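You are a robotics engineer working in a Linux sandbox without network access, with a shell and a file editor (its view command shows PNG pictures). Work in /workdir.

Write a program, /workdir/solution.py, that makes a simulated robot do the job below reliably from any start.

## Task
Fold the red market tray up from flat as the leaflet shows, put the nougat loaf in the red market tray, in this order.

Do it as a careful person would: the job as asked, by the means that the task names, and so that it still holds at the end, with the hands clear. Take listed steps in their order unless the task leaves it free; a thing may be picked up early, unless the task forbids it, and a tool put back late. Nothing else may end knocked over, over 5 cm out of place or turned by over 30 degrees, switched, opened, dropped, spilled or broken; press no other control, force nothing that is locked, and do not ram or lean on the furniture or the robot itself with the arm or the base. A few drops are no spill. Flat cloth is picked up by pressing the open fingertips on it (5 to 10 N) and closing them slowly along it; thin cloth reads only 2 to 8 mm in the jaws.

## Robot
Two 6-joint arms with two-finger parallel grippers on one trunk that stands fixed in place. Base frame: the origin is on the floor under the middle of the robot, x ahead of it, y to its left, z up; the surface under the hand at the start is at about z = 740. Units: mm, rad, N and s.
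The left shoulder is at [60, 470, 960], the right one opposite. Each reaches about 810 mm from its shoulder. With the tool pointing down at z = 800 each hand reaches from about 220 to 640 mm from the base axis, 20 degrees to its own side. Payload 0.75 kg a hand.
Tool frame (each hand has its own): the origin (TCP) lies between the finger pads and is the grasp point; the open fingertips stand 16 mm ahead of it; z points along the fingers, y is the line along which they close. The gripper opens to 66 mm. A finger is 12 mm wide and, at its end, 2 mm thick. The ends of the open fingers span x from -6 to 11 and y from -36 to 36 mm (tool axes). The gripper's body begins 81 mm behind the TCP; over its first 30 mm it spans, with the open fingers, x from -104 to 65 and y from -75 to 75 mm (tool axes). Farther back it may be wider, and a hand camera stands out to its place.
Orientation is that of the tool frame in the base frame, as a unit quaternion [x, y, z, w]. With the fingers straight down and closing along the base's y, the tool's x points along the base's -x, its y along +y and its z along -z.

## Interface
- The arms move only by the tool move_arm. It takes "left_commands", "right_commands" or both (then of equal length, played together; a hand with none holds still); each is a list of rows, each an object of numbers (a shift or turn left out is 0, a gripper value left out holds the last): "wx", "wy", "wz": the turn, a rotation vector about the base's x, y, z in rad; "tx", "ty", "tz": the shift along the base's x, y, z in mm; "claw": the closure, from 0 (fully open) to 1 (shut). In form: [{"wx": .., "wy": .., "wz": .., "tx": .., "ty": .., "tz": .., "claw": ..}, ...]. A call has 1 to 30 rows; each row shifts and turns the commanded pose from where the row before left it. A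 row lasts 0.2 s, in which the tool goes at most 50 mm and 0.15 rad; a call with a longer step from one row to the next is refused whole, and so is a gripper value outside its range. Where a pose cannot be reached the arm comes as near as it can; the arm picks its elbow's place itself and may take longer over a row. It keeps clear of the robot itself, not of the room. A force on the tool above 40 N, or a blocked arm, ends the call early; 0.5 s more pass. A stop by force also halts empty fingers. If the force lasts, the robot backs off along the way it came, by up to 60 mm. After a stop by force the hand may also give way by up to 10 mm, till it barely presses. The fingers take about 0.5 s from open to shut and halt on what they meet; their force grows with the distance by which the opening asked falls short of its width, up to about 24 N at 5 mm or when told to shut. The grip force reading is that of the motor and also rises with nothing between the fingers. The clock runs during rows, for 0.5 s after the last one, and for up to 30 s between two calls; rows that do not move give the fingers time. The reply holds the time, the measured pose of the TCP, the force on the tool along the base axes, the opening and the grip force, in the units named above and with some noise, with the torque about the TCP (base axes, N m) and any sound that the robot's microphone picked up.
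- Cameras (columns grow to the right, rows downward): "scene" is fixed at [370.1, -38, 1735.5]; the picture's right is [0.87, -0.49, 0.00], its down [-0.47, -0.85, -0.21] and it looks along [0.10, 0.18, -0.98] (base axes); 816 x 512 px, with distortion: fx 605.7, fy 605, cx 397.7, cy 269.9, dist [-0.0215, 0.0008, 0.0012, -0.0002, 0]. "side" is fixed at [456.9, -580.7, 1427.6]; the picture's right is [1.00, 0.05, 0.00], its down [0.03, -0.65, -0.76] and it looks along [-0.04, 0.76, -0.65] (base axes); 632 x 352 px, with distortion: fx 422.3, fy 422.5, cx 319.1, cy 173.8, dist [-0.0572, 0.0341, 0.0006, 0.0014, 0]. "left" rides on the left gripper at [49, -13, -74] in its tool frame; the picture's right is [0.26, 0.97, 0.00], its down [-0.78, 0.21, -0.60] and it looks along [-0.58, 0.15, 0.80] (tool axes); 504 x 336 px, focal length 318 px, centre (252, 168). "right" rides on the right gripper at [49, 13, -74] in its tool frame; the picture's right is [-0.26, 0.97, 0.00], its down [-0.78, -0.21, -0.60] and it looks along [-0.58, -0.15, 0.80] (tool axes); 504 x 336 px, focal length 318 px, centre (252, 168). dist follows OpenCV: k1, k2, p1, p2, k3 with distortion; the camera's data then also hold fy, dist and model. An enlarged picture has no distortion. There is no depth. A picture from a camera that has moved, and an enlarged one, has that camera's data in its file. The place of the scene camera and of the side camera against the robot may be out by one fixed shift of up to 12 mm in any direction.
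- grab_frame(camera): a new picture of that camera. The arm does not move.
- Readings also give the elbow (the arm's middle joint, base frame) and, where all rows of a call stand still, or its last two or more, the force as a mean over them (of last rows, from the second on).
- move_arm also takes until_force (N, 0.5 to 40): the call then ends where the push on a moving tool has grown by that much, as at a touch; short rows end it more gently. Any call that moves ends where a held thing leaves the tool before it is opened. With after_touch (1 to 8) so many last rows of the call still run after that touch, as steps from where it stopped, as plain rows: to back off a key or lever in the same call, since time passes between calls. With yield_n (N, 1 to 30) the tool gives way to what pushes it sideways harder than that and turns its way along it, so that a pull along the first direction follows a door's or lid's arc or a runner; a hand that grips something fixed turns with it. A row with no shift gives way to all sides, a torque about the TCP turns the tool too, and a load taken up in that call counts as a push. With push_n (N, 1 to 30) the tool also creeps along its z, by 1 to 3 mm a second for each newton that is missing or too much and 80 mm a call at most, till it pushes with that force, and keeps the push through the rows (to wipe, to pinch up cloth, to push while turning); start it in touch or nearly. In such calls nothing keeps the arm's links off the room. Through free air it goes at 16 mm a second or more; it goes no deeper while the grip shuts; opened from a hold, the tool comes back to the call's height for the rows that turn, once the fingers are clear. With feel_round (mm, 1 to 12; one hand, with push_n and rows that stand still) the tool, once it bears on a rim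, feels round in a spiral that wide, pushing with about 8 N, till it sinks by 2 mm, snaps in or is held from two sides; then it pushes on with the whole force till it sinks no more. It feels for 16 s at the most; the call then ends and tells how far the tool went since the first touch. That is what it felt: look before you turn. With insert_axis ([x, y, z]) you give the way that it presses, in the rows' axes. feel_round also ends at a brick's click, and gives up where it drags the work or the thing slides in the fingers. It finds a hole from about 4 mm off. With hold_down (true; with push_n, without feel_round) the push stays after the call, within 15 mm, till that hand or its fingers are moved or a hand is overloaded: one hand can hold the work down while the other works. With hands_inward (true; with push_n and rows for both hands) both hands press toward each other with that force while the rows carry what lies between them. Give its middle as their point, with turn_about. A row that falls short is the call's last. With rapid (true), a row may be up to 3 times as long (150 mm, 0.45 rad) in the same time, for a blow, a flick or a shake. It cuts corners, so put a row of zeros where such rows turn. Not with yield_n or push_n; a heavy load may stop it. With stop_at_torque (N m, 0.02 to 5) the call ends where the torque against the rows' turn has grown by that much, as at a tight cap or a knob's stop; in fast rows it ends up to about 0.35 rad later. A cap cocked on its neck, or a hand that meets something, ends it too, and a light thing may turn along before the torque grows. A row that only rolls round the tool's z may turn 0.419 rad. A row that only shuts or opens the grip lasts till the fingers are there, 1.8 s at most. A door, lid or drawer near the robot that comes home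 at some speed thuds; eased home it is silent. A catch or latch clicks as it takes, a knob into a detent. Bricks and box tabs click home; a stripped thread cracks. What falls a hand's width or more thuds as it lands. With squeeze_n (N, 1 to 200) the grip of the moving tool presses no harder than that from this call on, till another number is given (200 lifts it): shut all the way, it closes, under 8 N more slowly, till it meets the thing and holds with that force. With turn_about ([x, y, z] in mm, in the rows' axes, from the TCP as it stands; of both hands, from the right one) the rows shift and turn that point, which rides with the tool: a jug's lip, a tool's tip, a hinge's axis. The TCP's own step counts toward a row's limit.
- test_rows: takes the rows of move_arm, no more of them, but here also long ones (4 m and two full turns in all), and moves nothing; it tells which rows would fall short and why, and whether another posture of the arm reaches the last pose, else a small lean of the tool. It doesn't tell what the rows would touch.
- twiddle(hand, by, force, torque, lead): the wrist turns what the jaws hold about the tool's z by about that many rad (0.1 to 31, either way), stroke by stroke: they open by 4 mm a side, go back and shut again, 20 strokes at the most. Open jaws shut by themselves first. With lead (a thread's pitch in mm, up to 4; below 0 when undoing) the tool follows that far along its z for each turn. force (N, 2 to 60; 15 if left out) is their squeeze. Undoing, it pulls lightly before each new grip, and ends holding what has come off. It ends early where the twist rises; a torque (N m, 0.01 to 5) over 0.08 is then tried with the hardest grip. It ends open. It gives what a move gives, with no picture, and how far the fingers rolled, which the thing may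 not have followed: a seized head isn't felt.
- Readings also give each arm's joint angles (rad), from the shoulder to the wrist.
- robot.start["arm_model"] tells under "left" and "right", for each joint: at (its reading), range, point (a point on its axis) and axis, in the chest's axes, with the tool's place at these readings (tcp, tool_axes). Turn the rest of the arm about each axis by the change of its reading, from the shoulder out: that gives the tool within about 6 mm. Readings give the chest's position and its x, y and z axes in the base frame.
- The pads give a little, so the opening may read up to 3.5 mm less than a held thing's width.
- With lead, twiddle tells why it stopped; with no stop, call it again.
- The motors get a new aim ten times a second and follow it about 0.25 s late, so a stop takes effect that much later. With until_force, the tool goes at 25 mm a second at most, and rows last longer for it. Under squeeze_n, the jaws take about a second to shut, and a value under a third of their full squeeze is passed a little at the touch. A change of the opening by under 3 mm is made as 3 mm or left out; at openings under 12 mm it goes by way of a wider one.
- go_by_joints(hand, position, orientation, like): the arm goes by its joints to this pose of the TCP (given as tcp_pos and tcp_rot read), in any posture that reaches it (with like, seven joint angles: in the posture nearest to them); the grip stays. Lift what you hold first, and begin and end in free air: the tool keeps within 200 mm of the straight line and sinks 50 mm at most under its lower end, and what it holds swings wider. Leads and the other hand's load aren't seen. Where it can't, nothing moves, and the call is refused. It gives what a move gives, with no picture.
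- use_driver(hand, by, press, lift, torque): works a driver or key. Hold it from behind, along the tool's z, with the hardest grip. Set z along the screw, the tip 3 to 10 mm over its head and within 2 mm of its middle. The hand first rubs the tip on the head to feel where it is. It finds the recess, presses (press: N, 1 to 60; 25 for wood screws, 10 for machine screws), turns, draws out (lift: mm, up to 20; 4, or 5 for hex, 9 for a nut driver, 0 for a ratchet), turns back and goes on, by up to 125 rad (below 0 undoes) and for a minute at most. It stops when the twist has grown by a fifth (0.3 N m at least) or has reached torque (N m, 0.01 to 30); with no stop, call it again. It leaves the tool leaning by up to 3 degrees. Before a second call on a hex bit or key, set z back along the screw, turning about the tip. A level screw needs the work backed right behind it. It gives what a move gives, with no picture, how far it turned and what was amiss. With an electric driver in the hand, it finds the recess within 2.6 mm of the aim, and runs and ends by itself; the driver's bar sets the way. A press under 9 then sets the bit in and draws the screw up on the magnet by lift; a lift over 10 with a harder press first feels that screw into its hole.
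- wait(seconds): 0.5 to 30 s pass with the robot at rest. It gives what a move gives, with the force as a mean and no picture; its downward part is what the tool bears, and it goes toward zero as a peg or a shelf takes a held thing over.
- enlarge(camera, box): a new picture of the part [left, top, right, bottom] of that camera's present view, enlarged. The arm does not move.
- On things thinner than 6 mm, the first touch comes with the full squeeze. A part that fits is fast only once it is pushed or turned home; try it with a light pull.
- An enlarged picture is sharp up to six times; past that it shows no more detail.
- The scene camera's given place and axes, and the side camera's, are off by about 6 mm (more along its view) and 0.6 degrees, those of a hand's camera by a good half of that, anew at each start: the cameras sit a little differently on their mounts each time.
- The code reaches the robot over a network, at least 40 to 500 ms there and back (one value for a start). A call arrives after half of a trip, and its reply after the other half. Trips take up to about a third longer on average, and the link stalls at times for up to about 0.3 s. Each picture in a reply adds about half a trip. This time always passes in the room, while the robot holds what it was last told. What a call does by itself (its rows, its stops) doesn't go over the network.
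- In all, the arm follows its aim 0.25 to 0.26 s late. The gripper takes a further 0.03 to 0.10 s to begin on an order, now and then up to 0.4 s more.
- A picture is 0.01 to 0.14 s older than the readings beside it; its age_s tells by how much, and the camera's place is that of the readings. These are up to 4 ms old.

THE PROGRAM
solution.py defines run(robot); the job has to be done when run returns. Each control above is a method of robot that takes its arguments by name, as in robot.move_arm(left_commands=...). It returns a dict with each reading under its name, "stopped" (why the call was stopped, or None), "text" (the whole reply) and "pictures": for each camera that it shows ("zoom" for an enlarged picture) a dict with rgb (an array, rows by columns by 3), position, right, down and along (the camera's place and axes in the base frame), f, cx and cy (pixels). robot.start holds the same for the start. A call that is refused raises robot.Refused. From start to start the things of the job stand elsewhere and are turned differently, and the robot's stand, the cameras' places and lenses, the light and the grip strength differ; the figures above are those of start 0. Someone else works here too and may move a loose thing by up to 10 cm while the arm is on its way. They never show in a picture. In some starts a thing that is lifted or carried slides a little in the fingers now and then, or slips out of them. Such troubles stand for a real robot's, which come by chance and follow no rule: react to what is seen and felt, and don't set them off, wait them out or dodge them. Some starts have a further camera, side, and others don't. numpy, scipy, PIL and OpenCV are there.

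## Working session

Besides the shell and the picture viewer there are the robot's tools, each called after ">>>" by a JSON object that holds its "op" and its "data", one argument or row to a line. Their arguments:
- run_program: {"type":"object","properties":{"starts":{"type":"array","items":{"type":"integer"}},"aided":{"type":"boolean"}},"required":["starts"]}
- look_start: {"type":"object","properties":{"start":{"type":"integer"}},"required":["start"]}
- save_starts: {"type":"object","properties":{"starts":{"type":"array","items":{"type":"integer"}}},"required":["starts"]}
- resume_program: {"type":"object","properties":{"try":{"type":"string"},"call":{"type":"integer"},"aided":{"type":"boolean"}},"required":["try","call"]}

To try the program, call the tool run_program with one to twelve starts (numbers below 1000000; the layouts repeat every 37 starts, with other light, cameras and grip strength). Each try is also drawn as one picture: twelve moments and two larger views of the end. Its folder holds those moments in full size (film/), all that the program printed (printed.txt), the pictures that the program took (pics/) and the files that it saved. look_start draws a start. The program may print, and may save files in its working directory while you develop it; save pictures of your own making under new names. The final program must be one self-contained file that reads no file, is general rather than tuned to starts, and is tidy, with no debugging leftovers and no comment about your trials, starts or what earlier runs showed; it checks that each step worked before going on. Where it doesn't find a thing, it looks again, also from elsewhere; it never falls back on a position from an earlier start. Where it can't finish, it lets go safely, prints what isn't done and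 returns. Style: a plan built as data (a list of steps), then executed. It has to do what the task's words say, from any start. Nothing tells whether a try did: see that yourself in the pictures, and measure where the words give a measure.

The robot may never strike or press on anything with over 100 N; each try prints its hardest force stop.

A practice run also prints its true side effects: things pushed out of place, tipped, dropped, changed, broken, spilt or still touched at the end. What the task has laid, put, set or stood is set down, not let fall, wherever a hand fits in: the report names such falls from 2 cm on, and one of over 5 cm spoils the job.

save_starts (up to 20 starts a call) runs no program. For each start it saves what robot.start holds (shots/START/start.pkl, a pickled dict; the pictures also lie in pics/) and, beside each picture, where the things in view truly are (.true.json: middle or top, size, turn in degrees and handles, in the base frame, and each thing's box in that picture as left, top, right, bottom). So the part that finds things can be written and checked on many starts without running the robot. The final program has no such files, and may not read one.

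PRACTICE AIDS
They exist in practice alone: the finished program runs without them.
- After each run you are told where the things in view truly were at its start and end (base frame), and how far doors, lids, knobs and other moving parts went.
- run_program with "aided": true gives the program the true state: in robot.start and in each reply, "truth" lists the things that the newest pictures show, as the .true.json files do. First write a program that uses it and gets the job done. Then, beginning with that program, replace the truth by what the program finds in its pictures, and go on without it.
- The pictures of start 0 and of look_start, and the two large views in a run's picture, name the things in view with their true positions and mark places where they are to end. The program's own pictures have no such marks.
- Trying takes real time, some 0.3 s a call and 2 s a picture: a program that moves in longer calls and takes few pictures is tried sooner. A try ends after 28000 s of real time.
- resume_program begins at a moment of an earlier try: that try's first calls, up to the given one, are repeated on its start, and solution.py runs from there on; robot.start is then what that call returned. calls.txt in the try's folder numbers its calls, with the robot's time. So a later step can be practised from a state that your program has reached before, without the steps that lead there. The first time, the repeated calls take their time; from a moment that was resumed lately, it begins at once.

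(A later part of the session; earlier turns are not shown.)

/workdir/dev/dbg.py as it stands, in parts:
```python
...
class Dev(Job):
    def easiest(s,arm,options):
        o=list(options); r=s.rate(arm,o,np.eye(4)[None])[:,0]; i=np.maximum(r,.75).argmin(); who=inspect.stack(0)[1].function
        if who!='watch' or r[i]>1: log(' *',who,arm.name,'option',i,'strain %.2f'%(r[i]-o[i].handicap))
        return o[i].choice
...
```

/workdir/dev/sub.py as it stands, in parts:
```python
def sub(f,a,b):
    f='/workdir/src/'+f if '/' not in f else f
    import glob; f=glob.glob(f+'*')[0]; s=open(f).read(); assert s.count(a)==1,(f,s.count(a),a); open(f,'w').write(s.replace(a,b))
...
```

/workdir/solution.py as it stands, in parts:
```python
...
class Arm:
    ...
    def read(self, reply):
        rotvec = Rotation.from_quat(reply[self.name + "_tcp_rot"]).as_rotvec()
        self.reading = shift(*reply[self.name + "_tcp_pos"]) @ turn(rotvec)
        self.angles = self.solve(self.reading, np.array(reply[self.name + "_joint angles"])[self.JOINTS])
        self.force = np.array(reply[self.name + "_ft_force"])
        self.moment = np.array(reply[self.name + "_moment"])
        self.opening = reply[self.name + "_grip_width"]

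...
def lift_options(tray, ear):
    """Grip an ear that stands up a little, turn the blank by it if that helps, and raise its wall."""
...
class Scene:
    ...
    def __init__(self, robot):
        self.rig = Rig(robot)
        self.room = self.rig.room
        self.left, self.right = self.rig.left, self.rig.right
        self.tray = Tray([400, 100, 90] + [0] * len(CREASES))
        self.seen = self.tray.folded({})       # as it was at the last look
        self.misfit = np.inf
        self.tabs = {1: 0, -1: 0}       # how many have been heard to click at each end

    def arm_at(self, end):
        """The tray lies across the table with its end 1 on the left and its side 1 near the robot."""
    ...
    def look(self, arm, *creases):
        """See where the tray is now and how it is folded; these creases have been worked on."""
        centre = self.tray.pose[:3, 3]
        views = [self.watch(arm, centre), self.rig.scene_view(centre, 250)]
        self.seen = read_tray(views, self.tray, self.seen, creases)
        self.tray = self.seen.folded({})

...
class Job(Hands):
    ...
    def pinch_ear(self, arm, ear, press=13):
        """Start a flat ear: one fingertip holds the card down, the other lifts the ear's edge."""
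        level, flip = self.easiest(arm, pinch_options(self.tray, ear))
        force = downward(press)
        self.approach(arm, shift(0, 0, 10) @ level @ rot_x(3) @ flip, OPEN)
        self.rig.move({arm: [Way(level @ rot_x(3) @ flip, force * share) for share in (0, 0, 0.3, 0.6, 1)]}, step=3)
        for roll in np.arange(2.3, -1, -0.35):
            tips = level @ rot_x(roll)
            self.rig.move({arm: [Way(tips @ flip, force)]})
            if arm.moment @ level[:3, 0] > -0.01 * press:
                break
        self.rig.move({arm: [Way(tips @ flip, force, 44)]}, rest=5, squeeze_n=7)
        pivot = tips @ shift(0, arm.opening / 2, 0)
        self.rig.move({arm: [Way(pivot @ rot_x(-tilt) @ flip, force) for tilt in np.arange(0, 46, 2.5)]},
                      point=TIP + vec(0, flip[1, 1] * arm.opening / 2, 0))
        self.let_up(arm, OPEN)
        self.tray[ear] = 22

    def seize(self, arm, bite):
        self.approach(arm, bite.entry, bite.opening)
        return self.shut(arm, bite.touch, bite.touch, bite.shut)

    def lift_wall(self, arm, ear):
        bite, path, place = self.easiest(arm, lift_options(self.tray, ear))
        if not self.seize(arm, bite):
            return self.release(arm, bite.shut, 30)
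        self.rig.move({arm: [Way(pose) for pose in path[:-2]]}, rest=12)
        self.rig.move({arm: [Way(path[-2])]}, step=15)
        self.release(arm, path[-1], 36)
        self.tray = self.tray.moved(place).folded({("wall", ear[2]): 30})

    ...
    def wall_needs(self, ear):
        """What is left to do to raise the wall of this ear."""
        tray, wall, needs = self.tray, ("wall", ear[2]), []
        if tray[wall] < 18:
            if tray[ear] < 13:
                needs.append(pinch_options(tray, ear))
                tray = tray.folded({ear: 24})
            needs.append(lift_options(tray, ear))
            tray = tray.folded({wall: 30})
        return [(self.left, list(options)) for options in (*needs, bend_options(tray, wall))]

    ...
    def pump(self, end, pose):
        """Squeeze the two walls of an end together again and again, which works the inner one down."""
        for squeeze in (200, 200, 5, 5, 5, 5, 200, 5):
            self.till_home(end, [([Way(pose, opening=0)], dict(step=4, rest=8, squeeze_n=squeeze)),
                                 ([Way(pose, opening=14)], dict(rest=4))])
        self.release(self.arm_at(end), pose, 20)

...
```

```bash
cd /workdir && sed -n 300,560p src/e_job.py; cat src/f_plan.py src/z_run.py
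```

```text
            if len(needs[ear]) < 3:
                strains[ear] = len(needs[ear]) - 9
        for ear in ears:
            if min(strains.values(), default=9) > 0.95:
                strains[ear] = max(self.strain_at(self.stations(), [need]).min() for need in needs[ear])
        return min(strains, key=strains.get)

    def raise_wall(self):
        """Do the next thing towards a long wall: start an ear, lift the wall by it, or fold the wall."""
        ear = self.next_ear()
        wall, left_to_do = ("wall", ear[2]), len(self.wall_needs(ear))
        self.make_room(lambda: self.wall_needs(ear), 1)
        if left_to_do == 3:
            self.pinch_ear(self.left, ear)
        elif left_to_do == 2:
            self.lift_wall(self.left, ear)
        else:
            self.bend_wall(self.left, wall)
        self.look(self.left, wall, ("ear", 1, ear[2]), ("ear", -1, ear[2]))

    def end_needs(self, end):
        """All that is still to be done at an end."""
        worker, tray = self.arm_at(end), self.tray
        work = [*(tuck_options(tray, ear) for ear in self.loose_ears(end)), crease_options(tray, end),
                roll_options(tray.folded({("outer", end): 21}), end)]
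        return [(self.arm_at(-end), list(hold_options(tray, end))), *((worker, list(options)) for options in work)]

    def hold(self, end):
        """Grip the near wall with the hand from the other end; gives that grip, and the one that sets it upright."""
        holder = self.arm_at(-end)
        grips = self.easiest(holder, hold_options(self.tray, end))
        self.approach(holder, grips[0], 30)
        if not self.shut(holder, grips[0]):
            self.release(holder, grips[0], 30)
            self.look(holder, *WALLS)
            raise Missed("the near wall")
        self.rig.move({holder: [Way(grips[0], downward(5))]})
        self.tray["wall", 1] = max(self.tray["wall", 1], 84)
        self.look(self.arm_at(end))
        return grips

    def let_go(self, holder, grip):
        self.release(holder, grip, 26)
        self.look(holder, *WALLS)

    def loose_ears(self, end):
        return [ear for ear in (("ear", end, 1), ("ear", end, -1)) if self.tray[ear] < 70]

    def tuck_ears(self, end):
        self.make_room(lambda: self.end_needs(end))
        arm, (grip, _) = self.arm_at(end), self.hold(end)
        for ear in self.loose_ears(end):
            path = self.easiest(arm, tuck_options(self.tray, ear))
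            self.approach(arm, path[0], 34)
            if self.shut(arm, path[0]):
                self.rig.move({arm: [Way(pose) for pose in path[1:-1]]})
                self.rig.wait(4)
                self.release(arm, path[-1], 20)
                self.tray[ear] = 85
            else:
                self.release(arm, path[0], 34)
            self.look(arm, ear)
        self.let_go(self.arm_at(-end), grip)

    def reach_under(self, end, grip, way):
        """Get a fingertip under an end that lies flat, while the holder lifts the tray."""
        holder = self.arm_at(-end)
        self.rig.move({holder: [Way(grip), Way(shift(0, 0, 30) @ grip)]}, step=10)
        self.approach(self.arm_at(end), way.pose, way.opening)
        self.rig.move({holder: [Way(shift(0, 0, 15) @ grip), Way(grip), Way(grip, downward(5))]}, rest=2)

    def crease_end(self, end, grip):
        """Fold the crease between the outer wall and the top so far that it stays square."""
        arm = self.arm_at(end)
        scoop, fold, push = self.easiest(arm, crease_options(self.tray, end))
        self.reach_under(end, grip, scoop[0])
        self.rig.follow(arm, scoop[1:])
        if not self.shut(arm, fold[0]):
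            return self.release(arm, fold[0], 30)
        self.rig.move({arm: [Way(pose) for pose in fold[1:]]}, step=8, rest=1)
        for way in push[:-2]:
            self.rig.move({arm: [way]}, step=8)
        self.rig.wait(4)
        self.rig.move({arm: push[-2:] + [Way(run_up(push[-1].pose))]}, step=15)
        self.tray = self.tray.folded({("outer", end): 12, ("top", end): 76, ("inner", end): 2})

    def till_home(self, end, moves):
        """Make one move after the other till the two tabs of the end have clicked into their slots."""
        for ways, options in moves:
            if self.tabs[end] < 2:
                before = self.rig.clicks
                self.rig.move({self.arm_at(end): ways}, **options)
                self.tabs[end] += self.rig.clicks - before

    def pump(self, end, pose):
        """Squeeze the two walls of an end together again and again, which works the inner one down."""
        for squeeze in (200, 200, 5, 5, 5, 5, 200, 5):
            self.till_home(end, [([Way(pose, opening=0)], dict(step=4, rest=8, squeeze_n=squeeze)),
                                 ([Way(pose, opening=14)], dict(rest=4))])
        self.release(self.arm_at(end), pose, 20)

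    def roll_end(self, end, grip, upright):
        arm, holder = self.arm_at(end), self.arm_at(-end)
        ways, shut = self.easiest(arm, roll_options(self.tray, end))
        if self.tray["outer", end] < 18:
            self.reach_under(end, grip, ways[0])
        else:
            self.approach(arm, ways[0].pose, OPEN)
        self.rig.follow(arm, ways[1:3])
        self.rig.move({holder: [Way(upright, downward(5))]}, rest=2)
        self.rig.follow(arm, ways[3:])
        self.pump(end, shut)
        self.tray = self.tray.folded({("outer", end): 89, ("top", end): 86, ("inner", end): 94, ("wall", 1): 89,
                                      ("wall", -1): 84, ("ear", end, 1): 90, ("ear", end, -1): 90})

    def close_end(self, end):
        self.make_room(lambda: self.end_needs(end))
        arm, (grip, upright) = self.arm_at(end), self.hold(end)
        flap = [(name, end) for name in ("outer", "top", "inner")]
        if not self.end_creased(end):
            self.crease_end(end, grip)
            self.look(arm, *flap)
        if self.end_creased(end):
            self.roll_end(end, grip, upright)
            self.look(arm, *flap, *WALLS)
            grip = upright
        self.let_go(self.arm_at(-end), grip)

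    def end_creased(self, end):
        return self.tray["top", end] + self.tray["inner", end] > 55

    def end_closed(self, end):
        return self.tray["outer", end] > 80 and self.tray["top", end] + self.tray["inner", end] > 140

    def reach_for_loaf(self, place, grip):
        """Take a last look at the loaf from just above it, come down and shut the jaws; gives its place."""
        arm, self.room.loaf = self.right, None
        self.rig.travel({arm: on_table(place) @ above_loaf(grip)}, OPEN)
        self.rig.move({arm: [Way(on_table(place) @ above_loaf(grip))]}, free=True)
        seen, contrast = find_loaf(self.rig.hand_view(arm), around(place, 12, 3), 0.45)
        if contrast < LOAF_CONTRAST or np.abs(seen - place).max() > 10:
            raise Missed("the loaf")
        self.rig.move({arm: [Way(on_table(seen) @ pose) for pose in (above_loaf(grip), grip)]}, step=12)
        self.grip_loaf(on_table(seen) @ grip)
        return seen

    def grip_loaf(self, pose):
        self.rig.move({self.right: [Way(pose, opening=0)]}, rest=7, squeeze_n=LOAF_SQUEEZE)
        self.check_grip()

    def check_grip(self):
        if not LOAF[1] - 13 < self.right.opening < LOAF[1] + 3:
            self.leave_loaf()
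            raise Missed("the loaf")

    def leave_loaf(self):
        arm = self.right
        tips, arm.aim = arm.tips, arm.tool
        self.rig.move({arm: [Way(tips), Way(tips, opening=62), Way(tips), Way(tips), Way(shift(0, 0, 70) @ tips)]}, step=15)

    def slide_loaf(self, goal):
        arm, place, self.room.loaf = self.right, self.loaf_towards(goal[2]), None
        grip = inverse(on_table(place)) @ self.easiest(arm, along_route(loaf_grips(), route_to(place, goal)))[0]
        path = on_table(route_to(self.reach_for_loaf(place, grip), goal)) @ grip
        self.rig.move({arm: [Way(pose, downward(-2)) for pose in path]}, rest=2)
        self.leave_loaf()

    def loaf_towards(self, yaw):
        """The loaf's place, with the yaw as near to this one as its symmetry allows."""
        return vec(*self.room.loaf[:2], yaw + wrap(self.room.loaf[2] - yaw, 180))

    def loaf_aside(self):
        x, y, _ = carry(on_table(self.room.loaf), np.r_[LOAF_CORNERS, (LOAF_CORNERS + np.roll(LOAF_CORNERS, 1, 0)) / 2]).T
        return np.all((y < -222) | (y < -160) & (x > 530))

    def clear_loaf(self):
        """Slide the loaf to the right, out of the way of the tray."""
        try:
            self.slide_loaf(vec(545, -262, 0))
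        finally:
            self.park(self.right)
            self.locate_loaf()

    def square_walls(self):
        """Set the long walls upright; the ears in the closed ends hold them there."""
        for wall in WALLS:
            if self.tray[wall] < 86:
                options = list(square_options(self.tray, wall))
                arm = self.handier(options)
                grip, upright = self.easiest(arm, options)
                self.approach(arm, grip, 26)
                self.shut(arm, grip)
                self.rig.move({arm: [Way(upright)]}, rest=6)
                self.release(arm, upright, 20)
                self.tray[wall] = 89
                self.look(arm, wall)

    def seat_tabs(self):
        """Press on the top of an end whose tabs have not clicked; if they still don't, squeeze its walls again."""
        for end in (1, -1):
            arm = self.arm_at(end)
            if self.tabs[end] < 2 and self.rig.clicks < 4:
                top = self.easiest(arm, top_options(self.tray, end))
                self.approach(arm, shift(0, 0, 6) @ top, 30)
                self.till_home(end, [([Way(top, downward(newtons))], dict(step=3, rest=3)) for newtons in (2, 4, 6, 8)])
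                self.let_up(arm)
                if self.tabs[end] < 2:
                    _, shut = self.easiest(arm, roll_options(self.tray, end))
                    self.approach(arm, shift(0, 0, 20) @ shut, OPEN)
                    self.pump(end, shut)
                self.look(arm)

    def loaf_needs(self):
        poses = self.tray.pose @ np.r_[[shift(LOAF_WAITS) @ LEFT_END_GRIP], SEESAW[::3] @ RIGHT_END_GRIP,
                                       [SEESAW[-1] @ RIGHT_END_GRIP]]
        return [(self.left, list(hold_options(self.tray, -1))), (self.right, [Option(None, poses)])]

    def walk_loaf_in(self):
        arm, bearing = self.right, downward(-1.5)
        place = self.reach_for_loaf(self.loaf_towards(self.tray.place[2]), LEFT_END_GRIP)
        leaning = leaning_path(place, self.tray) @ LEFT_END_GRIP
        self.rig.move({arm: [Way(pose, bearing) for pose in leaning]}, step=8, rest=2)
        self.check_grip()
        seesaw = self.tray.pose @ SEESAW @ RIGHT_END_GRIP
        self.rig.move({arm: [Way(leaning[-1], opening=OPEN), *map(Way, [leaning[-1]] * 3), Way(seesaw[0])]}, step=15)
        self.grip_loaf(seesaw[0])
        self.rig.move({arm: [Way(pose, bearing) for pose in seesaw[1:]] + [Way(seesaw[-1], downward(1))]}, step=8, rest=2)
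        self.leave_loaf()

    def loaf_in_tray(self):
        """The loaf's x, y and yaw in the tray's frame."""
        place = self.loaf_towards(self.tray.place[2])
        return vec(*carry(inverse(self.tray.pose), on_table(place)[:3, 3])[:2], place[2] - self.tray.place[2])

    def loaf_is_in(self):
        return np.all(np.abs(self.loaf_in_tray()) < (22, 28, 20))

    def put_loaf(self):
        """Slide the loaf up to the tray's right end or, if it is there, walk it in."""
        try:
            if np.all(np.abs(self.loaf_in_tray() - (LOAF_WAITS, 0, 0)) < (20, 30, 15)):
                _, grip = self.hold(-1)
                try:
                    self.walk_loaf_in()
                finally:
                    self.release(self.left, grip, 20)
            else:
                self.room.tray = self.tray.place
                self.slide_loaf(vec(*carry(self.tray.pose, vec(LOAF_WAITS, 0, 0))[:2], self.tray.place[2]))
        finally:
            self.room.tray = None
            self.park(self.left, self.right)
            self.locate_loaf()

    def place_tray(self):
        self.make_room(self.loaf_needs)


# ---------------------------------------------------------------- the plan

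Step = namedtuple("Step", "name do done tries")

PLAN = [
    Step("find the blank and the loaf", Job.get_ready, lambda job: job.misfit < 3, 3),
    Step("move the loaf out of the way", Job.clear_loaf, Job.loaf_aside, 4),
    Step("raise the first long wall", Job.raise_wall, lambda job: job.walls_up() >= 1, 10),
    Step("raise the second long wall", Job.raise_wall, lambda job: job.walls_up() == 2, 10),
    Step("turn in the right ears", lambda job: job.tuck_ears(-1), lambda job: not job.loose_ears(-1), 3),
    Step("turn in the left ears", lambda job: job.tuck_ears(1), lambda job: not job.loose_ears(1), 3),
    Step("close the left end", lambda job: job.close_end(1), lambda job: job.end_closed(1), 4),
    Step("close the right end", lambda job: job.close_end(-1), lambda job: job.end_closed(-1), 4),
    Step("set the long walls upright", Job.square_walls, lambda job: min(job.tray[wall] for wall in WALLS) > 85, 2),
    Step("press the tabs home", Job.seat_tabs, lambda job: job.rig.clicks >= 4, 3),
    Step("bring the tray within reach of both hands", Job.place_tray, lambda job: job.strain_at(job.tray.place, job.loaf_needs()) < 1.05, 2),
    Step("put the loaf in the tray", Job.put_loaf, Job.loaf_is_in, 8),
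]


def carry_out(job, step):
    for _ in range(step.tries):
        if step.done(job):
            return
        try:
            step.do(job)
        except Missed as missed:
            print(f"{step.name}: missed {missed}")
    if not step.done(job):
        raise Failed("it did not work")


def run(robot):
    job = Job(robot)
    for number, step in enumerate(PLAN):
        try:
            carry_out(job, step)
        except (Failed, robot.Refused) as trouble:
            print(f"Could not {step.name}: {trouble}.")
            print("Not done:", "; ".join(later.name for later in PLAN[number:]))
            return job.withdraw()
    print("The tray is folded and the loaf lies in it.")
```

```bash
cd /workdir && cat dev/mk.py dev/sub.py dev/S dev/C; ls dev; cat dev/devlog.py 2>/dev/null | head -150
```

```text
"""mk.py 'code of run' [RUN STATE]"""
import sys,glob,pickle,zlib,base64,re,os,numpy as np
open('/workdir/solution.py','w').write('def run(robot): pass\n')
os.chdir('/workdir'); src=''.join(open(f).read() for f in sorted(glob.glob('src/[a-y]_*.py')))+open('dev/dbg.py').read(); st='STATE=None\n'
if len(sys.argv)>2:
    d=sorted(glob.glob('runs/'+sys.argv[2]+'*/'+sys.argv[3]+'.state'))[-1]; k=int(re.search(r'start(\d+)',d).group(1)); s0=pickle.load(open(f'shots/{k}/start.pkl','rb'))
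    for c in s0['pictures'].values(): c['rgb']=c['rgb'].shape
    s=open(d).read(); st='inf=np.inf\nSTATE='+s+'\nSTART0='+repr(base64.b64encode(zlib.compress(pickle.dumps(s0))))+'\n'; print(d,eval(s,dict(inf=0,np=np))['calls'])
a=sys.argv[1]
body=open('dev/'+a+'.py').read() if os.path.exists('dev/'+a+'.py') else 'def run(robot):\n    global CHEAT\n    job=begin(robot); '+a+'\n'
out=src+st+body; compile(out,'s','exec'); open('solution.py','w').write(out)
def sub(f,a,b):
    f='/workdir/src/'+f if '/' not in f else f
    import glob; f=glob.glob(f+'*')[0]; s=open(f).read(); assert s.count(a)==1,(f,s.count(a),a); open(f,'w').write(s.replace(a,b))
def between(f,a,b,new):
    import glob; f=glob.glob('/workdir/src/'+f+'*')[0]; s=open(f).read(); i=s.index(a); j=s.index(b,i+1) if b else len(s); open(f,'w').write(s[:i]+new+s[j:])
#!/usr/bin/env python3
"""S RUN: one compact story per start"""
import sys,glob,re
for d in sorted(glob.glob('/workdir/runs/'+sys.argv[1]+'*/')):
    out=[]; L=open(d+'log.txt').read().split('\n')
    for l in L:
        if l.startswith('#### STEP'): out.append('\n  [%s]'%l.split()[2] if int(l.split()[2]) in(0,2,4,8) else '[%s]'%l.split()[2])
        elif l.startswith(' * to'): out.append('to(%s)'%','.join(re.findall(r'-?\d+',l)))
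        elif l.startswith(' * '):
            w=l.split(); s=float(w[-1])
            if w[1] not in('hold','move_tray') or s>1: out.append(w[1].split('_')[0]+('!%.2f'%s if s>1 else ''))
        elif 'TEXT' in l:
            t=l.split(None,2)[2]
            if 'click' in t: out.append('C%d'%t.count('click'))
            elif 'left the tool' not in t: out.append('<%s %s>'%(l.split()[1],t[:int(sys.argv[2]) if len(sys.argv)>2 else 40]))
        elif l.startswith('   off'):
            bad=[x for x in re.findall(r'[ewo][+-]+\d+',l) if int(re.sub(r'\D','',x))>9]; p=[abs(float(x)) for x in re.findall(r'-?\d+\.\d*',l.split(']')[0])]
            if bad or max(p[:2])>5 or p[2]>2: out.append('{off %s %s}'%(p if max(p[:2])>5 or p[2]>2 else '',' '.join(bad)))
        elif 'Traceback' in l or 'Error' in l or l.startswith('Failed'): out.append(l[:80])
        elif 'LEAFLET' in l: out.append(l[l.index('LEAFLET'):][:45])
        elif ' tilt' in l and '|' in l and int(re.search(r'tilt(\d+)',l).group(1))>19: out.append('TILT')
    print(d.split('/')[-2],' '.join(out))
#!/bin/bash
# C RUN [pattern]: log without free travel lines
cd /workdir; d=$(ls -d runs/${1}*/ | tail -1); echo $d; grep -vE '^   [0-9]+ (travel|approach<[a-z_]+ )[^|]*\| *$' $d/log.txt | grep -v "stops so far" | grep -E "${2:-.}" | cut -c1-${3:-170}
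C
L
S
a.png
an1.py
an2.py
b.png
base.py
dbg.py
e1.py
e10.py
e11.py
e12.py
e13.py
e14.py
e15.py
e16.py
e17.py
e18.py
e19.py
e2.py
e20.py
e21.py
e22.py
e23.py
e24.py
e25.py
e26.py
e27.py
e28.py
e29.py
e3.py
e30.py
e31.py
e32.py
e33.py
e34.py
e35.py
e36.py
e37.py
e38.py
e4.py
e5.py
e6.py
e7.py
e8.py
e9.py
fit1.py
fit2.py
flap.py
kin.py
lib0.py
lib1.py
lib2.py
mk.py
mont.py
pnp.py
q1.py
q10.py
q11.py
q12.py
q2.py
q3.py
q4.py
q5.py
q6.py
q7.py
q8.py
q9.py
reach.py
rect.py
rooms.json
s0.png
s1.png
s2.png
sheet.py
src_071
src_ctx6
src_old
sub.py
t1.py
t2.py
t3.py
t4.py
top.py
v1.py
v2.py
```

```bash
cd /workdir && cat dev/dbg.py; dev/S 071
```

```text
import time,pickle,inspect,traceback
np.set_printoptions(precision=1, suppress=True, linewidth=200)
LOG=open('log.txt','w'); T0=time.time(); CHEAT=False
def log(*a): print(*a,file=LOG,flush=True)
def truth(job): return {t['name'].replace('red market tray','').strip():t for t in job.rig.reply.get('truth',[])}
def true_tray(job):
    T=truth(job)
    if '' not in T: return None
    t=T['']; y=job.tray.values[2]; y=y+wrap(t['yaw']-y,180); tr=Tray([*np.array([*t['centre'][:2],y])+getattr(job,'off',0)]+[0]*12); fl=1 if abs(wrap(y-t['yaw']))<90 else -1
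    for k in CREASES: tr[k]=np.nan
    for n,x in T.items():
        if 'now' not in x: continue
        e=fl*(1 if 'right' in n else -1); s=fl*(-1 if 'front' in n else 1)
        k=('ear',e,s) if 'ear' in n else ('outer',e) if 'outer' in n else ('top',e) if 'top' in n else ('inner',e) if 'inner' in n else ('wall',s)
        tr[k]=x['now']
    return tr
def nm(k): return k[0][0]+''.join('+-'[i<0] for i in k[1:])
def st(tr): return '@%.0f,%.0f/%.0f '%tuple(tr.values[:3])+' '.join('%s=%.0f'%(nm(k),tr[k]) for k in CREASES if abs(tr[k])>1.5)
def change(job):
    tr=true_tray(job)
    if tr is None: return ''
    old=getattr(job,'_old',Tray([0]*15)); out=[]
    if np.abs(tr.place-old.place).max()>1.5: out.append('@%.0f,%.0f/%.0f'%tuple(tr.place)); old.values[:3]=tr.place
    for k in CREASES:
        if abs(tr[k]-old[k])>1.5: out.append('%s=%.0f'%(nm(k),tr[k])); old[k]=tr[k]
    lo=truth(job).get('nougat loaf')
    if lo:
        p=np.array([*lo['centre'],lo['yaw']])
        if np.abs(p-getattr(job,'_lo',p*0)).max()>1.5: out.append('loaf%.0f,%.0f,%.0f/%.0f'%tuple(p)+' t%d'%lo['tilt']); job._lo=p
    lf=truth(job).get('leaflet')
    if lf:
        p=np.array([*lf['centre'],lf['yaw']]); job._lf=getattr(job,'_lf',p)
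        if np.abs(p-job._lf).max()>1.5: out.append('LEAFLET MOVED %s'%(p-job._lf)); job._lf=p
    job._old=old; tl=truth(job)['']['tilt']
    return ' '.join(out)+(' tilt%d'%tl if tl else '')
def side(job,rad=130,cam='side'):
    if cam not in job.rig.robot.start['pictures']: return
    c=job.rig.robot.start['pictures'][cam]; x,y,z=carry(inverse(camera_pose(c)),job.tray.pose[:3,3]+[0,0,30]); H,W=c['rgb'].shape[:2]; hh=min(rad*c['f']/z,H/2); hw=hh*W/H
    u=np.clip(c['cx']+c['f']*x/z,hw,W-hw); v=np.clip(c['cy']+c['f']*y/z,hh,H-hh); job.rig.take(job.rig.robot.enlarge(camera=cam,box=[int(u-hw),int(v-hh),int(u+hw),int(v+hh)]))
def save(job,name):
    L=lambda v:None if v is None else np.asarray(v).tolist()
    s=dict(arms={a.name:{k:getattr(a,k).tolist() for k in('zero','slack','mount','command','aim')} for a in job.rig.arms.values()},scene=job.rig.scene_error.tolist(),tray=job.tray.values.tolist(),calls=job.rig.robot.n,clicks=job.rig.clicks,
           room={k:L(v) for k,v in vars(job.room).items()},job={k:v for k,v in vars(job).items() if k in KEEP})
    open(name+'.state','w').write(repr(s)); log('## saved',name,'call',job.rig.robot.n,'real %.0f'%(time.time()-T0),'sim %.0f'%job.rig.robot.t)
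KEEP=('misfit','tabs','off','extra')
class Count:
    def __init__(s,r,n=0,start=None): s.r=r; s.n=n; s.t=0; s.start=start or r.start; s.Refused=r.Refused
    def __getattr__(s,k):
        def f(**kw):
            s.n+=1; r=getattr(s.r,k)(**kw); s.t=r.get('time',s.t)
            for l in r['text'].split('\n'):
                if l.strip() and not l.startswith(('time','left_','right_','chest','truth','stops so far','left joints allow','right joints allow')) and (k in('move_arm','wait') or 'heard' in l): log('   TEXT',s.n,l[:150])
            return r
        return f
_move=Rig.move
def _logged(s,paths,*a,**k):
    ok=_move(s,paths,*a,**k); job=s.job
    names=[f.function for f in inspect.stack(0)[1:5] if f.function not in('<lambda>','carry_out','run')]
    I=inverse(job.tray.pose); out=''
    for arm in paths:
        e=difference(I@arm.tips,I@arm.aim@shift(*TIP))
        out+=' %s e%s r%s F%s w%.1f'%(arm.name[0],e[:3].round().astype(int).tolist(),np.degrees(e[3:]).round().astype(int).tolist(),(I[:3,:3]@arm.force).round().astype(int).tolist(),arm.opening)
    log('  ',s.robot.n,'<'.join(names[:2]),out.replace(', ',','),'|',change(job))
    return ok
Rig.move=_logged
_read=read_tray
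def read_tray(views,expected,before,creases):
    job=JOB; tr=_read(views,expected,before,creases); t=true_tray(job)
    pickle.dump(dict(views=[(v.rgb.astype('u1'),v.pose,v.focal,v.centre) for v in views],expected=expected.values,before=before.values,creases=creases,truth=None if t is None else t.values),open('look%03d.pkl'%job.rig.robot.n,'wb'))
    log('LOOK',job.rig.robot.n,st(tr))
    if t is not None:
        d=Tray(np.nan_to_num(tr.values-t.values)); log('   off',d.place,' '.join('%s%+.0f'%(nm(k),d[k]) for k in CREASES if abs(d[k])>3))
        if CHEAT: tr=Tray(np.where(np.isnan(t.values),tr.values,t.values))
    return tr
class Dev(Job):
    def easiest(s,arm,options):
        o=list(options); r=s.rate(arm,o,np.eye(4)[None])[:,0]; i=np.maximum(r,.75).argmin(); who=inspect.stack(0)[1].function
        if who!='watch' or r[i]>1: log(' *',who,arm.name,'option',i,'strain %.2f'%(r[i]-o[i].handicap))
        return o[i].choice
    def move_tray(s,goal): log(' * to',goal); super().move_tray(goal)
    def survey(s):
        super().survey(); t=true_tray(s); log('SURVEY',st(s.tray),t and s.tray.place-t.place,vars(s.room),'misfit',s.misfit); s.loafoff()
    off=[0,0,0]
    def loafoff(s):
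        t=truth(s).get('nougat loaf')
        if t and s.room.loaf is not None: d=s.room.loaf-[*t['centre'][:2],t['yaw']]; d[2]=wrap(d[2],180); log('LOAF',s.room.loaf,'off',d,'z',t['centre'][2],'tilt',t['tilt'])
    def roll_end(s,end,grip,upright): s.extra=[grip.tolist(),upright.tolist()]; save(s,'roll%d'%s.rig.robot.n); super().roll_end(end,grip,upright)
    def locate_loaf(s): super().locate_loaf(); s.loafoff()
    def reach_for_loaf(s,place,grips): r=super().reach_for_loaf(place,grips); log('SEEN',r,'expected',place); return r
def begin(robot):
    global JOB
    if STATE is None: job=Dev(Count(robot))
    else:
        import base64,zlib
        s0=pickle.loads(zlib.decompress(base64.b64decode(START0)))
        for c in s0['pictures'].values(): c['rgb']=np.zeros(c['rgb'],'u1')
        job=Dev(Count(robot,STATE['calls'],s0))
        for a in job.rig.arms.values():
            for k,v in STATE['arms'][a.name].items(): setattr(a,k,np.array(v))
        for k,v in STATE['room'].items(): setattr(job.room,k,np.array(v) if isinstance(v,list) else v)
        vars(job).update(STATE['job'])
        job.rig.scene_error=np.array(STATE['scene']); job.tray=Tray(STATE['tray']); job.seen=job.tray.folded({}); job.rig.take(robot.start); job.rig.clicks=STATE.get('clicks',0)
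    job.rig.job=JOB=job
    return job
def play(job,first=0,last=99):
    for i,step in list(enumerate(PLAN))[first:last+1]:
        log('#### STEP',i,step.name)
        try: carry_out(job,step)
        except Exception: log(traceback.format_exc()[-900:]); save(job,'fail'); print('FAILED',step.name); return
        if i==0 and true_tray(job) is not None: job.off=(job.tray.place-true_tray(job).place).tolist()
        save(job,'s%d'%i)
    print('finished',st(job.tray))
071_start1 
  [0] [1] 
  [2] to(342,300,100,6) pinch lift to(342,300,68,5) bend [3] pinch to(468,300,80) lift to(454,265,90) bend 
  [4] to(384,-15,90) tuck tuck [5] to(412,90,90) tuck {off  e++-11} tuck {off  e++-11} {off  e++-11} [6] {off  e++-12} crease {off  e++-12} roll C2 [7] to(356,-50,90) crease roll C2 
  [8] [9] [10] [11] slide
071_start11 
  [0] [1] slide 
  [2] to(350,300,102,4) pinch lift bend [3] pinch lift to(448,300,100) bend 
  [4] to(406,-50,90) move!1.08 tuck tuck [5] to(420,90,90) move!1.08 tuck tuck [6] crease roll C2 [7] to(378,-50,90) crease roll C2 
  [8] [9] [10] [11] slide
071_start14 
  [0] [1] slide 
  [2] to(294,265,88,4) pinch pinch lift bend [3] pinch pinch lift to(448,195,100) bend 
  [4] to(392,-50,90) move!1.02 tuck tuck [5] to(406,90,90) move!1.11 tuck tuck [6] crease roll [7] to(378,-50,90) crease roll C2 
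  [8] [9] seat C2 [10] [11] slide slide
071_start17 
  [0] [1] slide 
  [2] to(350,300,106,4) pinch lift bend [3] pinch lift to(448,300,100) bend 
  [4] to(406,-50,90) move!1.09 tuck tuck [5] to(406,90,90) move!1.07 tuck tuck [6] crease roll [7] to(392,-50,90) crease roll C2 
  [8] [9] seat C2 [10] [11] slide
071_start2 
  [0] [1] slide 
  [2] pinch lift to(468,300,79,3) bend {off  e-++14} [3] pinch {off  e-++14} lift {off  e-++14} to(398,300,100) {off  e-++14} bend {off  e-++13} 
  [4] to(398,-50,90) move!1.05 {off  e-++13} {off  e-++13} tuck tuck [5] to(398,90,90) move!1.09 tuck tuck [6] crease roll C2 [7] to(398,-15,90) crease roll C2 
  [8] [9] [10] [11] slide slide
071_start9 
  [0] [1] slide 
  [2] to(346,300,65,4) pinch lift bend [3] pinch lift to(444,265,90) bend {off  e+++13} 
  [4] to(402,-50,90) move!1.07 {off  e+++13} {off  e+++13} tuck {off  e+++13} tuck {off  e+++13} {off  e+++13} [5] to(416,90,90) move!1.08 {off  e+++12} {off  e+++12} tuck tuck [6] crease roll C2 [7] to(388,-50,90) crease roll C2 
  [8] [9] [10] [11] slide
```

```bash
cd /workdir && cat > /tmp/ed.py <<'EOF'
exec(open('dev/sub.py').read())
sub('e_','''        self.look(self.left, wall, ("ear", 1, ear[2]), ("ear", -1, ear[2]))''','''        self.look(self.left, wall, ear)''')
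sub('e_','''        self.tabs = {1: 0, -1: 0}       # how many have been heard to click at each end
''','''        self.tabs = {1: 0, -1: 0}       # how many have been heard to click at each end
        self.too_flat = set()           # ears that the jaws have failed to get under
''')
sub('e_','''        self.tray[ear] = 22
''','''        self.tray[ear] = 22
        self.too_flat.discard(ear)
''')
sub('e_','''        bite, path, place = self.easiest(arm, lift_options(self.tray, ear))
        if not self.seize(arm, bite):
''','''        bite, path, place = self.easiest(arm, lift_options(self.tray, ear))
        if not self.seize(arm, bite):
            self.too_flat.add(ear)
''')
sub('e_','''            if tray[ear] < 13:
''','''            if tray[ear] < 13 or ear in self.too_flat:
''')
sub('e_','''            if self.tabs[end] < 2:
                before = self.rig.clicks
''','''            if self.unlocked(end):
                before = self.rig.clicks
''')
sub('e_','''    def till_home(self, end, moves):''','''    def unlocked(self, end):
        return self.tabs[end] < 2 and self.rig.clicks < 4

    def till_home(self, end, moves):''')
sub('e_','''            if self.tabs[end] < 2 and self.rig.clicks < 4:
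                top =''','''            if self.unlocked(end):
                top =''')
sub('e_','''                if self.tabs[end] < 2:
                    _, shut =''','''                if self.unlocked(end):
                    _, shut =''')
sub('e_','''                    self.pump(end, shut)
                self.look(arm)
''','''                    self.pump(end, shut)
                self.look(arm)
        self.tabs = {1: 0, -1: 0}       # a click may have come from the other end, so another round tries both
''')
sub('e_','''        return self.tray["outer", end] > 80 and self.tray["top", end] + self.tray["inner", end] > 140''','''        rolled = self.tray["top", end] + self.tray["inner", end]
        return self.tray["outer", end] > 80 and rolled > 140 or self.tray["outer", end] > 70 and self.tabs[end] >= 2''')
sub('/workdir/dev/dbg.py',"KEEP=('misfit','tabs','off','extra')","KEEP=('misfit','tabs','off','extra')")
EOF
python3 /tmp/ed.py 2>&1 | tail -3; python3 dev/mk.py 'play(job)' && python3 -c "import solution" && grep -n "too_flat\|unlocked" solution.py
```

```text
1014:        self.too_flat = set()           # ears that the jaws have failed to get under
1252:        self.too_flat.discard(ear)
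1261:            self.too_flat.add(ear)
1281:            if tray[ear] < 13 or ear in self.too_flat:
1383:    def unlocked(self, end):
1389:            if self.unlocked(end):
1502:            if self.unlocked(end):
1507:                if self.unlocked(end):
```

>>> {"op": "run_program", "data": {
  "starts": [31,20,10,6,16,7,28,4,25,3,24,35],
  "aided": true
}}

```text
start 31: the program ran to its end; ended at 1246 s after 453 calls; force stops 0; side effects: none; picture: runs/072_start31/film.png
truly, at the start (base frame, mm): red market tray middle [303.0, 160.0, 741.0], turned 92.0 degrees; nougat loaf middle [395.0, -249.0, 757.0], turned -75.0 degrees; red market tray inside top [299.0, 160.0, 742.0], turned 92.0 degrees; red market tray right front ear middle [374.0, 273.0, 741.0], turned to 0.0 degrees (shut 90.0, open 0.0); red market tray right outer wall middle [300.0, 275.0, 741.0], turned to 0.0 degrees (shut 90.0, open 0.0); red market tray right wall top middle [299.0, 301.0, 741.0], turned to -0.0 degrees (shut 90.0, open 0.0); red market tray front wall middle [378.0, 162.0, 741.0], turned to -0.0 degrees (shut 90.0, open 0.0); red market tray right inner wall middle [298.0, 326.0, 741.0], turned to -0.0 degrees (shut 90.0, open 0.0); leaflet middle [592.0, 135.0, 873.0], turned -80.0 degrees; red market tray left inner wall middle [307.0, -5.0, 741.0], turned to -0.0 degrees (shut 90.0, open 0.0); red market tray left wall top middle [307.0, 20.0, 741.0], turned to -0.0 degrees (shut 90.0, open 0.0); red market tray left front ear middle [380.0, 52.0, 741.0], turned to -0.0 degrees (shut 90.0, open 0.0); red market tray right back ear middle [226.0, 269.0, 741.0], turned to 0.0 degrees (shut 90.0, open 0.0); red market tray left outer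 wall middle [306.0, 46.0, 741.0], turned to 0.0 degrees (shut 90.0, open 0.0); red market tray back wall middle [227.0, 158.0, 741.0], turned to -0.0 degrees (shut 90.0, open 0.0); red market tray left back ear middle [232.0, 48.0, 741.0], turned to 0.0 degrees (shut 90.0, open 0.0)
truly, at the end (base frame, mm): red market tray middle [395.0, -42.0, 741.0], turned 91.0 degrees; nougat loaf middle [396.0, -48.0, 759.0], turned -89.0 degrees; red market tray inside top [391.0, -42.0, 742.0], turned 91.0 degrees; red market tray left wall top middle [397.0, -130.0, 788.0], turned to 88.8 degrees (shut 90.0, open 0.0); red market tray left back ear middle [367.0, -131.0, 763.0], turned to 89.4 degrees (shut 90.0, open 0.0); red market tray left outer wall middle [397.0, -133.0, 765.0], turned to 89.4 degrees (shut 90.0, open 0.0); red market tray left inner wall middle [397.0, -127.0, 765.0], turned to 90.3 degrees (shut 90.0, open 0.0); red market tray left front ear middle [427.0, -130.0, 763.0], turned to 89.4 degrees (shut 90.0, open 0.0); red market tray back wall middle [344.0, -42.0, 764.0], turned to 90.5 degrees (shut 90.0, open 0.0); red market tray right wall top middle [394.0, 47.0, 788.0], turned to 89.1 degrees (shut 90.0, open 0.0); red market tray right back ear middle [365.0, 47.0, 763.0], turned to 89.4 degrees (shut 90.0, open 0.0); red market tray right outer wall middle [394.0, 49.0, 765.0], turned to 89.4 degrees (shut 90.0, open 0.0); red market tray right inner wall middle [394.0, 44.0, 765.0], turned to 90.0 degrees (shut 90.0, open 0.0)
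truly, parts that move: red market tray right front ear turns from 90 (shut) to 0 (open) degrees: 0 at the start, 0 to 145.2 on the way, 89.4 at the end; red market tray right outer wall turns from 90 (shut) to 0 (open) degrees: 0 at the start, 0 to 90.6 on the way, 89.4 at the end; red market tray right wall top turns from 90 (shut) to 0 (open) degrees: -0 at the start, -0.1 to 136.9 on the way, 89.1 at the end; red market tray front wall turns from 90 (shut) to 0 (open) degrees: -0 at the start, -0 to 131.4 on the way, 89.2 at the end; red market tray right inner wall turns from 90 (shut) to 0 (open) degrees: -0 at the start, -0 to 126 on the way, 90 at the end; red market tray left inner wall turns from 90 (shut) to 0 (open) degrees: -0 at the start, -0.7 to 105.5 on the way, 90.3 at the end; red market tray left wall top turns from 90 (shut) to 0 (open) degrees: -0 at the start, -0.1 to 132.9 on the way, 88.8 at the end; red market tray left front ear turns from 90 (shut) to 0 (open) degrees: -0 at the start, -0.9 to 147.4 on the way, 89.4 at the end
finished @399,-51/90 w+=92 e++=86 e-+=90 w-=90 e+-=90 e--=89 o+=86 t+=65 i+=95 o-=92 t-=76 i-=94

start 20: the program ran to its end; ended at 1224 s after 439 calls; force stops 1, the hardest at 40 N; side effects: none; picture: runs/072_start20/film.png
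truly, at the start (base frame, mm): red market tray middle [295.0, 176.0, 741.0], turned -104.0 degrees; nougat loaf middle [408.0, -107.0, 757.0], turned -6.0 degrees; red market tray inside top [299.0, 175.0, 742.0], turned -104.0 degrees; red market tray left wall top middle [330.0, 312.0, 741.0], turned to -0.0 degrees (shut 90.0, open 0.0); red market tray left outer wall middle [323.0, 287.0, 741.0], turned to 0.0 degrees (shut 90.0, open 0.0); red market tray left inner wall middle [336.0, 336.0, 741.0], turned to -0.0 degrees (shut 90.0, open 0.0); red market tray left back ear middle [394.0, 265.0, 741.0], turned to 0.0 degrees (shut 90.0, open 0.0); red market tray left front ear middle [251.0, 302.0, 741.0], turned to -0.0 degrees (shut 90.0, open 0.0); red market tray right back ear middle [339.0, 50.0, 741.0], turned to 0.0 degrees (shut 90.0, open 0.0); red market tray right inner wall middle [254.0, 15.0, 741.0], turned to -0.0 degrees (shut 90.0, open 0.0); red market tray right wall top middle [260.0, 40.0, 741.0], turned to -0.0 degrees (shut 90.0, open 0.0); red market tray back wall middle [368.0, 157.0, 741.0], turned to -0.0 degrees (shut 90.0, open 0.0); red market tray right outer wall middle [266.0, 65.0, 741.0], turned to 0.0 degrees (shut 90.0, open 0.0); red market tray front wall middle [222.0, 195.0, 741.0], turned to -0.0 degrees (shut 90.0, open 0.0); leaflet middle [604.0, 266.0, 873.0], turned -95.0 degrees; red market tray right front ear middle [196.0, 87.0, 741.0], turned to 0.0 degrees (shut 90.0, open 0.0)
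truly, at the end (base frame, mm): red market tray middle [392.0, -47.0, 741.0], turned -92.0 degrees; nougat loaf middle [391.0, -45.0, 759.0], turned 89.0 degrees; red market tray inside top [396.0, -47.0, 742.0], turned -92.0 degrees; red market tray right wall top middle [389.0, -136.0, 788.0], turned to 89.1 degrees (shut 90.0, open 0.0); red market tray right front ear middle [360.0, -135.0, 763.0], turned to 89.4 degrees (shut 90.0, open 0.0); red market tray right outer wall middle [389.0, -138.0, 765.0], turned to 89.4 degrees (shut 90.0, open 0.0); red market tray right inner wall middle [389.0, -133.0, 765.0], turned to 90.0 degrees (shut 90.0, open 0.0); red market tray right back ear middle [419.0, -137.0, 763.0], turned to 89.4 degrees (shut 90.0, open 0.0); leaflet middle [615.0, 258.0, 873.0], turned -95.0 degrees; red market tray front wall middle [340.0, -45.0, 765.0], turned to 90.0 degrees (shut 90.0, open 0.0); red market tray left wall top middle [395.0, 42.0, 788.0], turned to 87.9 degrees (shut 90.0, open 0.0); red market tray left front ear middle [366.0, 43.0, 763.0], turned to 89.4 degrees (shut 90.0, open 0.0); red market tray left outer wall middle [395.0, 44.0, 765.0], turned to 89.4 degrees (shut 90.0, open 0.0)
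truly, parts that move: red market tray left wall top turns from 90 (shut) to 0 (open) degrees: -0 at the start, -1 to 145.7 on the way, 87.9 at the end; red market tray left outer wall turns from 90 (shut) to 0 (open) degrees: 0 at the start, -4.5 to 90.6 on the way, 89.4 at the end; red market tray left inner wall turns from 90 (shut) to 0 (open) degrees: -0 at the start, -1.1 to 119.1 on the way, 91.5 at the end; red market tray left back ear turns from 90 (shut) to 0 (open) degrees: 0 at the start, 0 to 145 on the way, 89.4 at the end; red market tray left front ear turns from 90 (shut) to 0 (open) degrees: -0 at the start, -0 to 145.5 on the way, 89.4 at the end; red market tray right back ear turns from 90 (shut) to 0 (open) degrees: 0 at the start, -0.5 to 147.3 on the way, 89.4 at the end; red market tray right inner wall turns from 90 (shut) to 0 (open) degrees: -0 at the start, -0.1 to 107.5 on the way, 90 at the end; red market tray right wall top turns from 90 (shut) to 0 (open) degrees: -0 at the start, -0.5 to 141.6 on the way, 89.1 at the end
finished @392,-47/88 w+=90 e++=86 e-+=90 w-=92 e+-=86 e--=88 o+=95 t+=63 i+=95 o-=88 t-=68 i-=94

start 10: the program ran to its end; ended at 1280 s after 459 calls; force stops 0; side effects: none; picture: runs/072_start10/film.png
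truly, at the start (base frame, mm): red market tray middle [281.0, 128.0, 741.0], turned 98.0 degrees; nougat loaf middle [425.0, -168.0, 757.0], turned -6.0 degrees; red market tray inside top [277.0, 127.0, 742.0], turned 98.0 degrees; red market tray left inner wall middle [305.0, -36.0, 741.0], turned to -0.0 degrees (shut 90.0, open 0.0); red market tray right front ear middle [338.0, 248.0, 741.0], turned to 0.0 degrees (shut 90.0, open 0.0); red market tray left wall top middle [301.0, -11.0, 741.0], turned to -0.0 degrees (shut 90.0, open 0.0); red market tray front wall middle [356.0, 139.0, 741.0], turned to -0.0 degrees (shut 90.0, open 0.0); red market tray left outer wall middle [297.0, 14.0, 741.0], turned to 0.0 degrees (shut 90.0, open 0.0); red market tray left back ear middle [224.0, 7.0, 741.0], turned to 0.0 degrees (shut 90.0, open 0.0); red market tray right outer wall middle [264.0, 241.0, 741.0], turned to 0.0 degrees (shut 90.0, open 0.0); red market tray right wall top middle [261.0, 267.0, 741.0], turned to -0.0 degrees (shut 90.0, open 0.0); red market tray right inner wall middle [257.0, 292.0, 741.0], turned to -0.0 degrees (shut 90.0, open 0.0); red market tray left front ear middle [370.0, 29.0, 741.0], turned to -0.0 degrees (shut 90.0, open 0.0); leaflet middle [620.0, 134.0, 873.0], turned -86.0 degrees; red market tray right back ear middle [192.0, 227.0, 741.0], turned to 0.0 degrees (shut 90.0, open 0.0); red market tray back wall middle [206.0, 117.0, 741.0], turned to -0.0 degrees (shut 90.0, open 0.0)
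truly, at the end (base frame, mm): red market tray middle [405.0, -58.0, 741.0], turned 89.0 degrees; nougat loaf middle [405.0, -69.0, 759.0], turned -91.0 degrees; red market tray inside top [401.0, -58.0, 742.0], turned 89.0 degrees; red market tray left wall top middle [403.0, -147.0, 788.0], turned to 89.1 degrees (shut 90.0, open 0.0); red market tray left back ear middle [373.0, -146.0, 763.0], turned to 89.5 degrees (shut 90.0, open 0.0); red market tray left outer wall middle [403.0, -149.0, 765.0], turned to 89.4 degrees (shut 90.0, open 0.0); red market tray left inner wall middle [403.0, -144.0, 765.0], turned to 90.9 degrees (shut 90.0, open 0.0); red market tray left front ear middle [433.0, -148.0, 763.0], turned to 89.4 degrees (shut 90.0, open 0.0); red market tray back wall middle [353.0, -57.0, 764.0], turned to 90.6 degrees (shut 90.0, open 0.0); red market tray right wall top middle [407.0, 31.0, 788.0], turned to 89.3 degrees (shut 90.0, open 0.0); red market tray right back ear middle [378.0, 31.0, 763.0], turned to 89.5 degrees (shut 90.0, open 0.0); leaflet middle [623.0, 132.0, 873.0], turned -86.0 degrees
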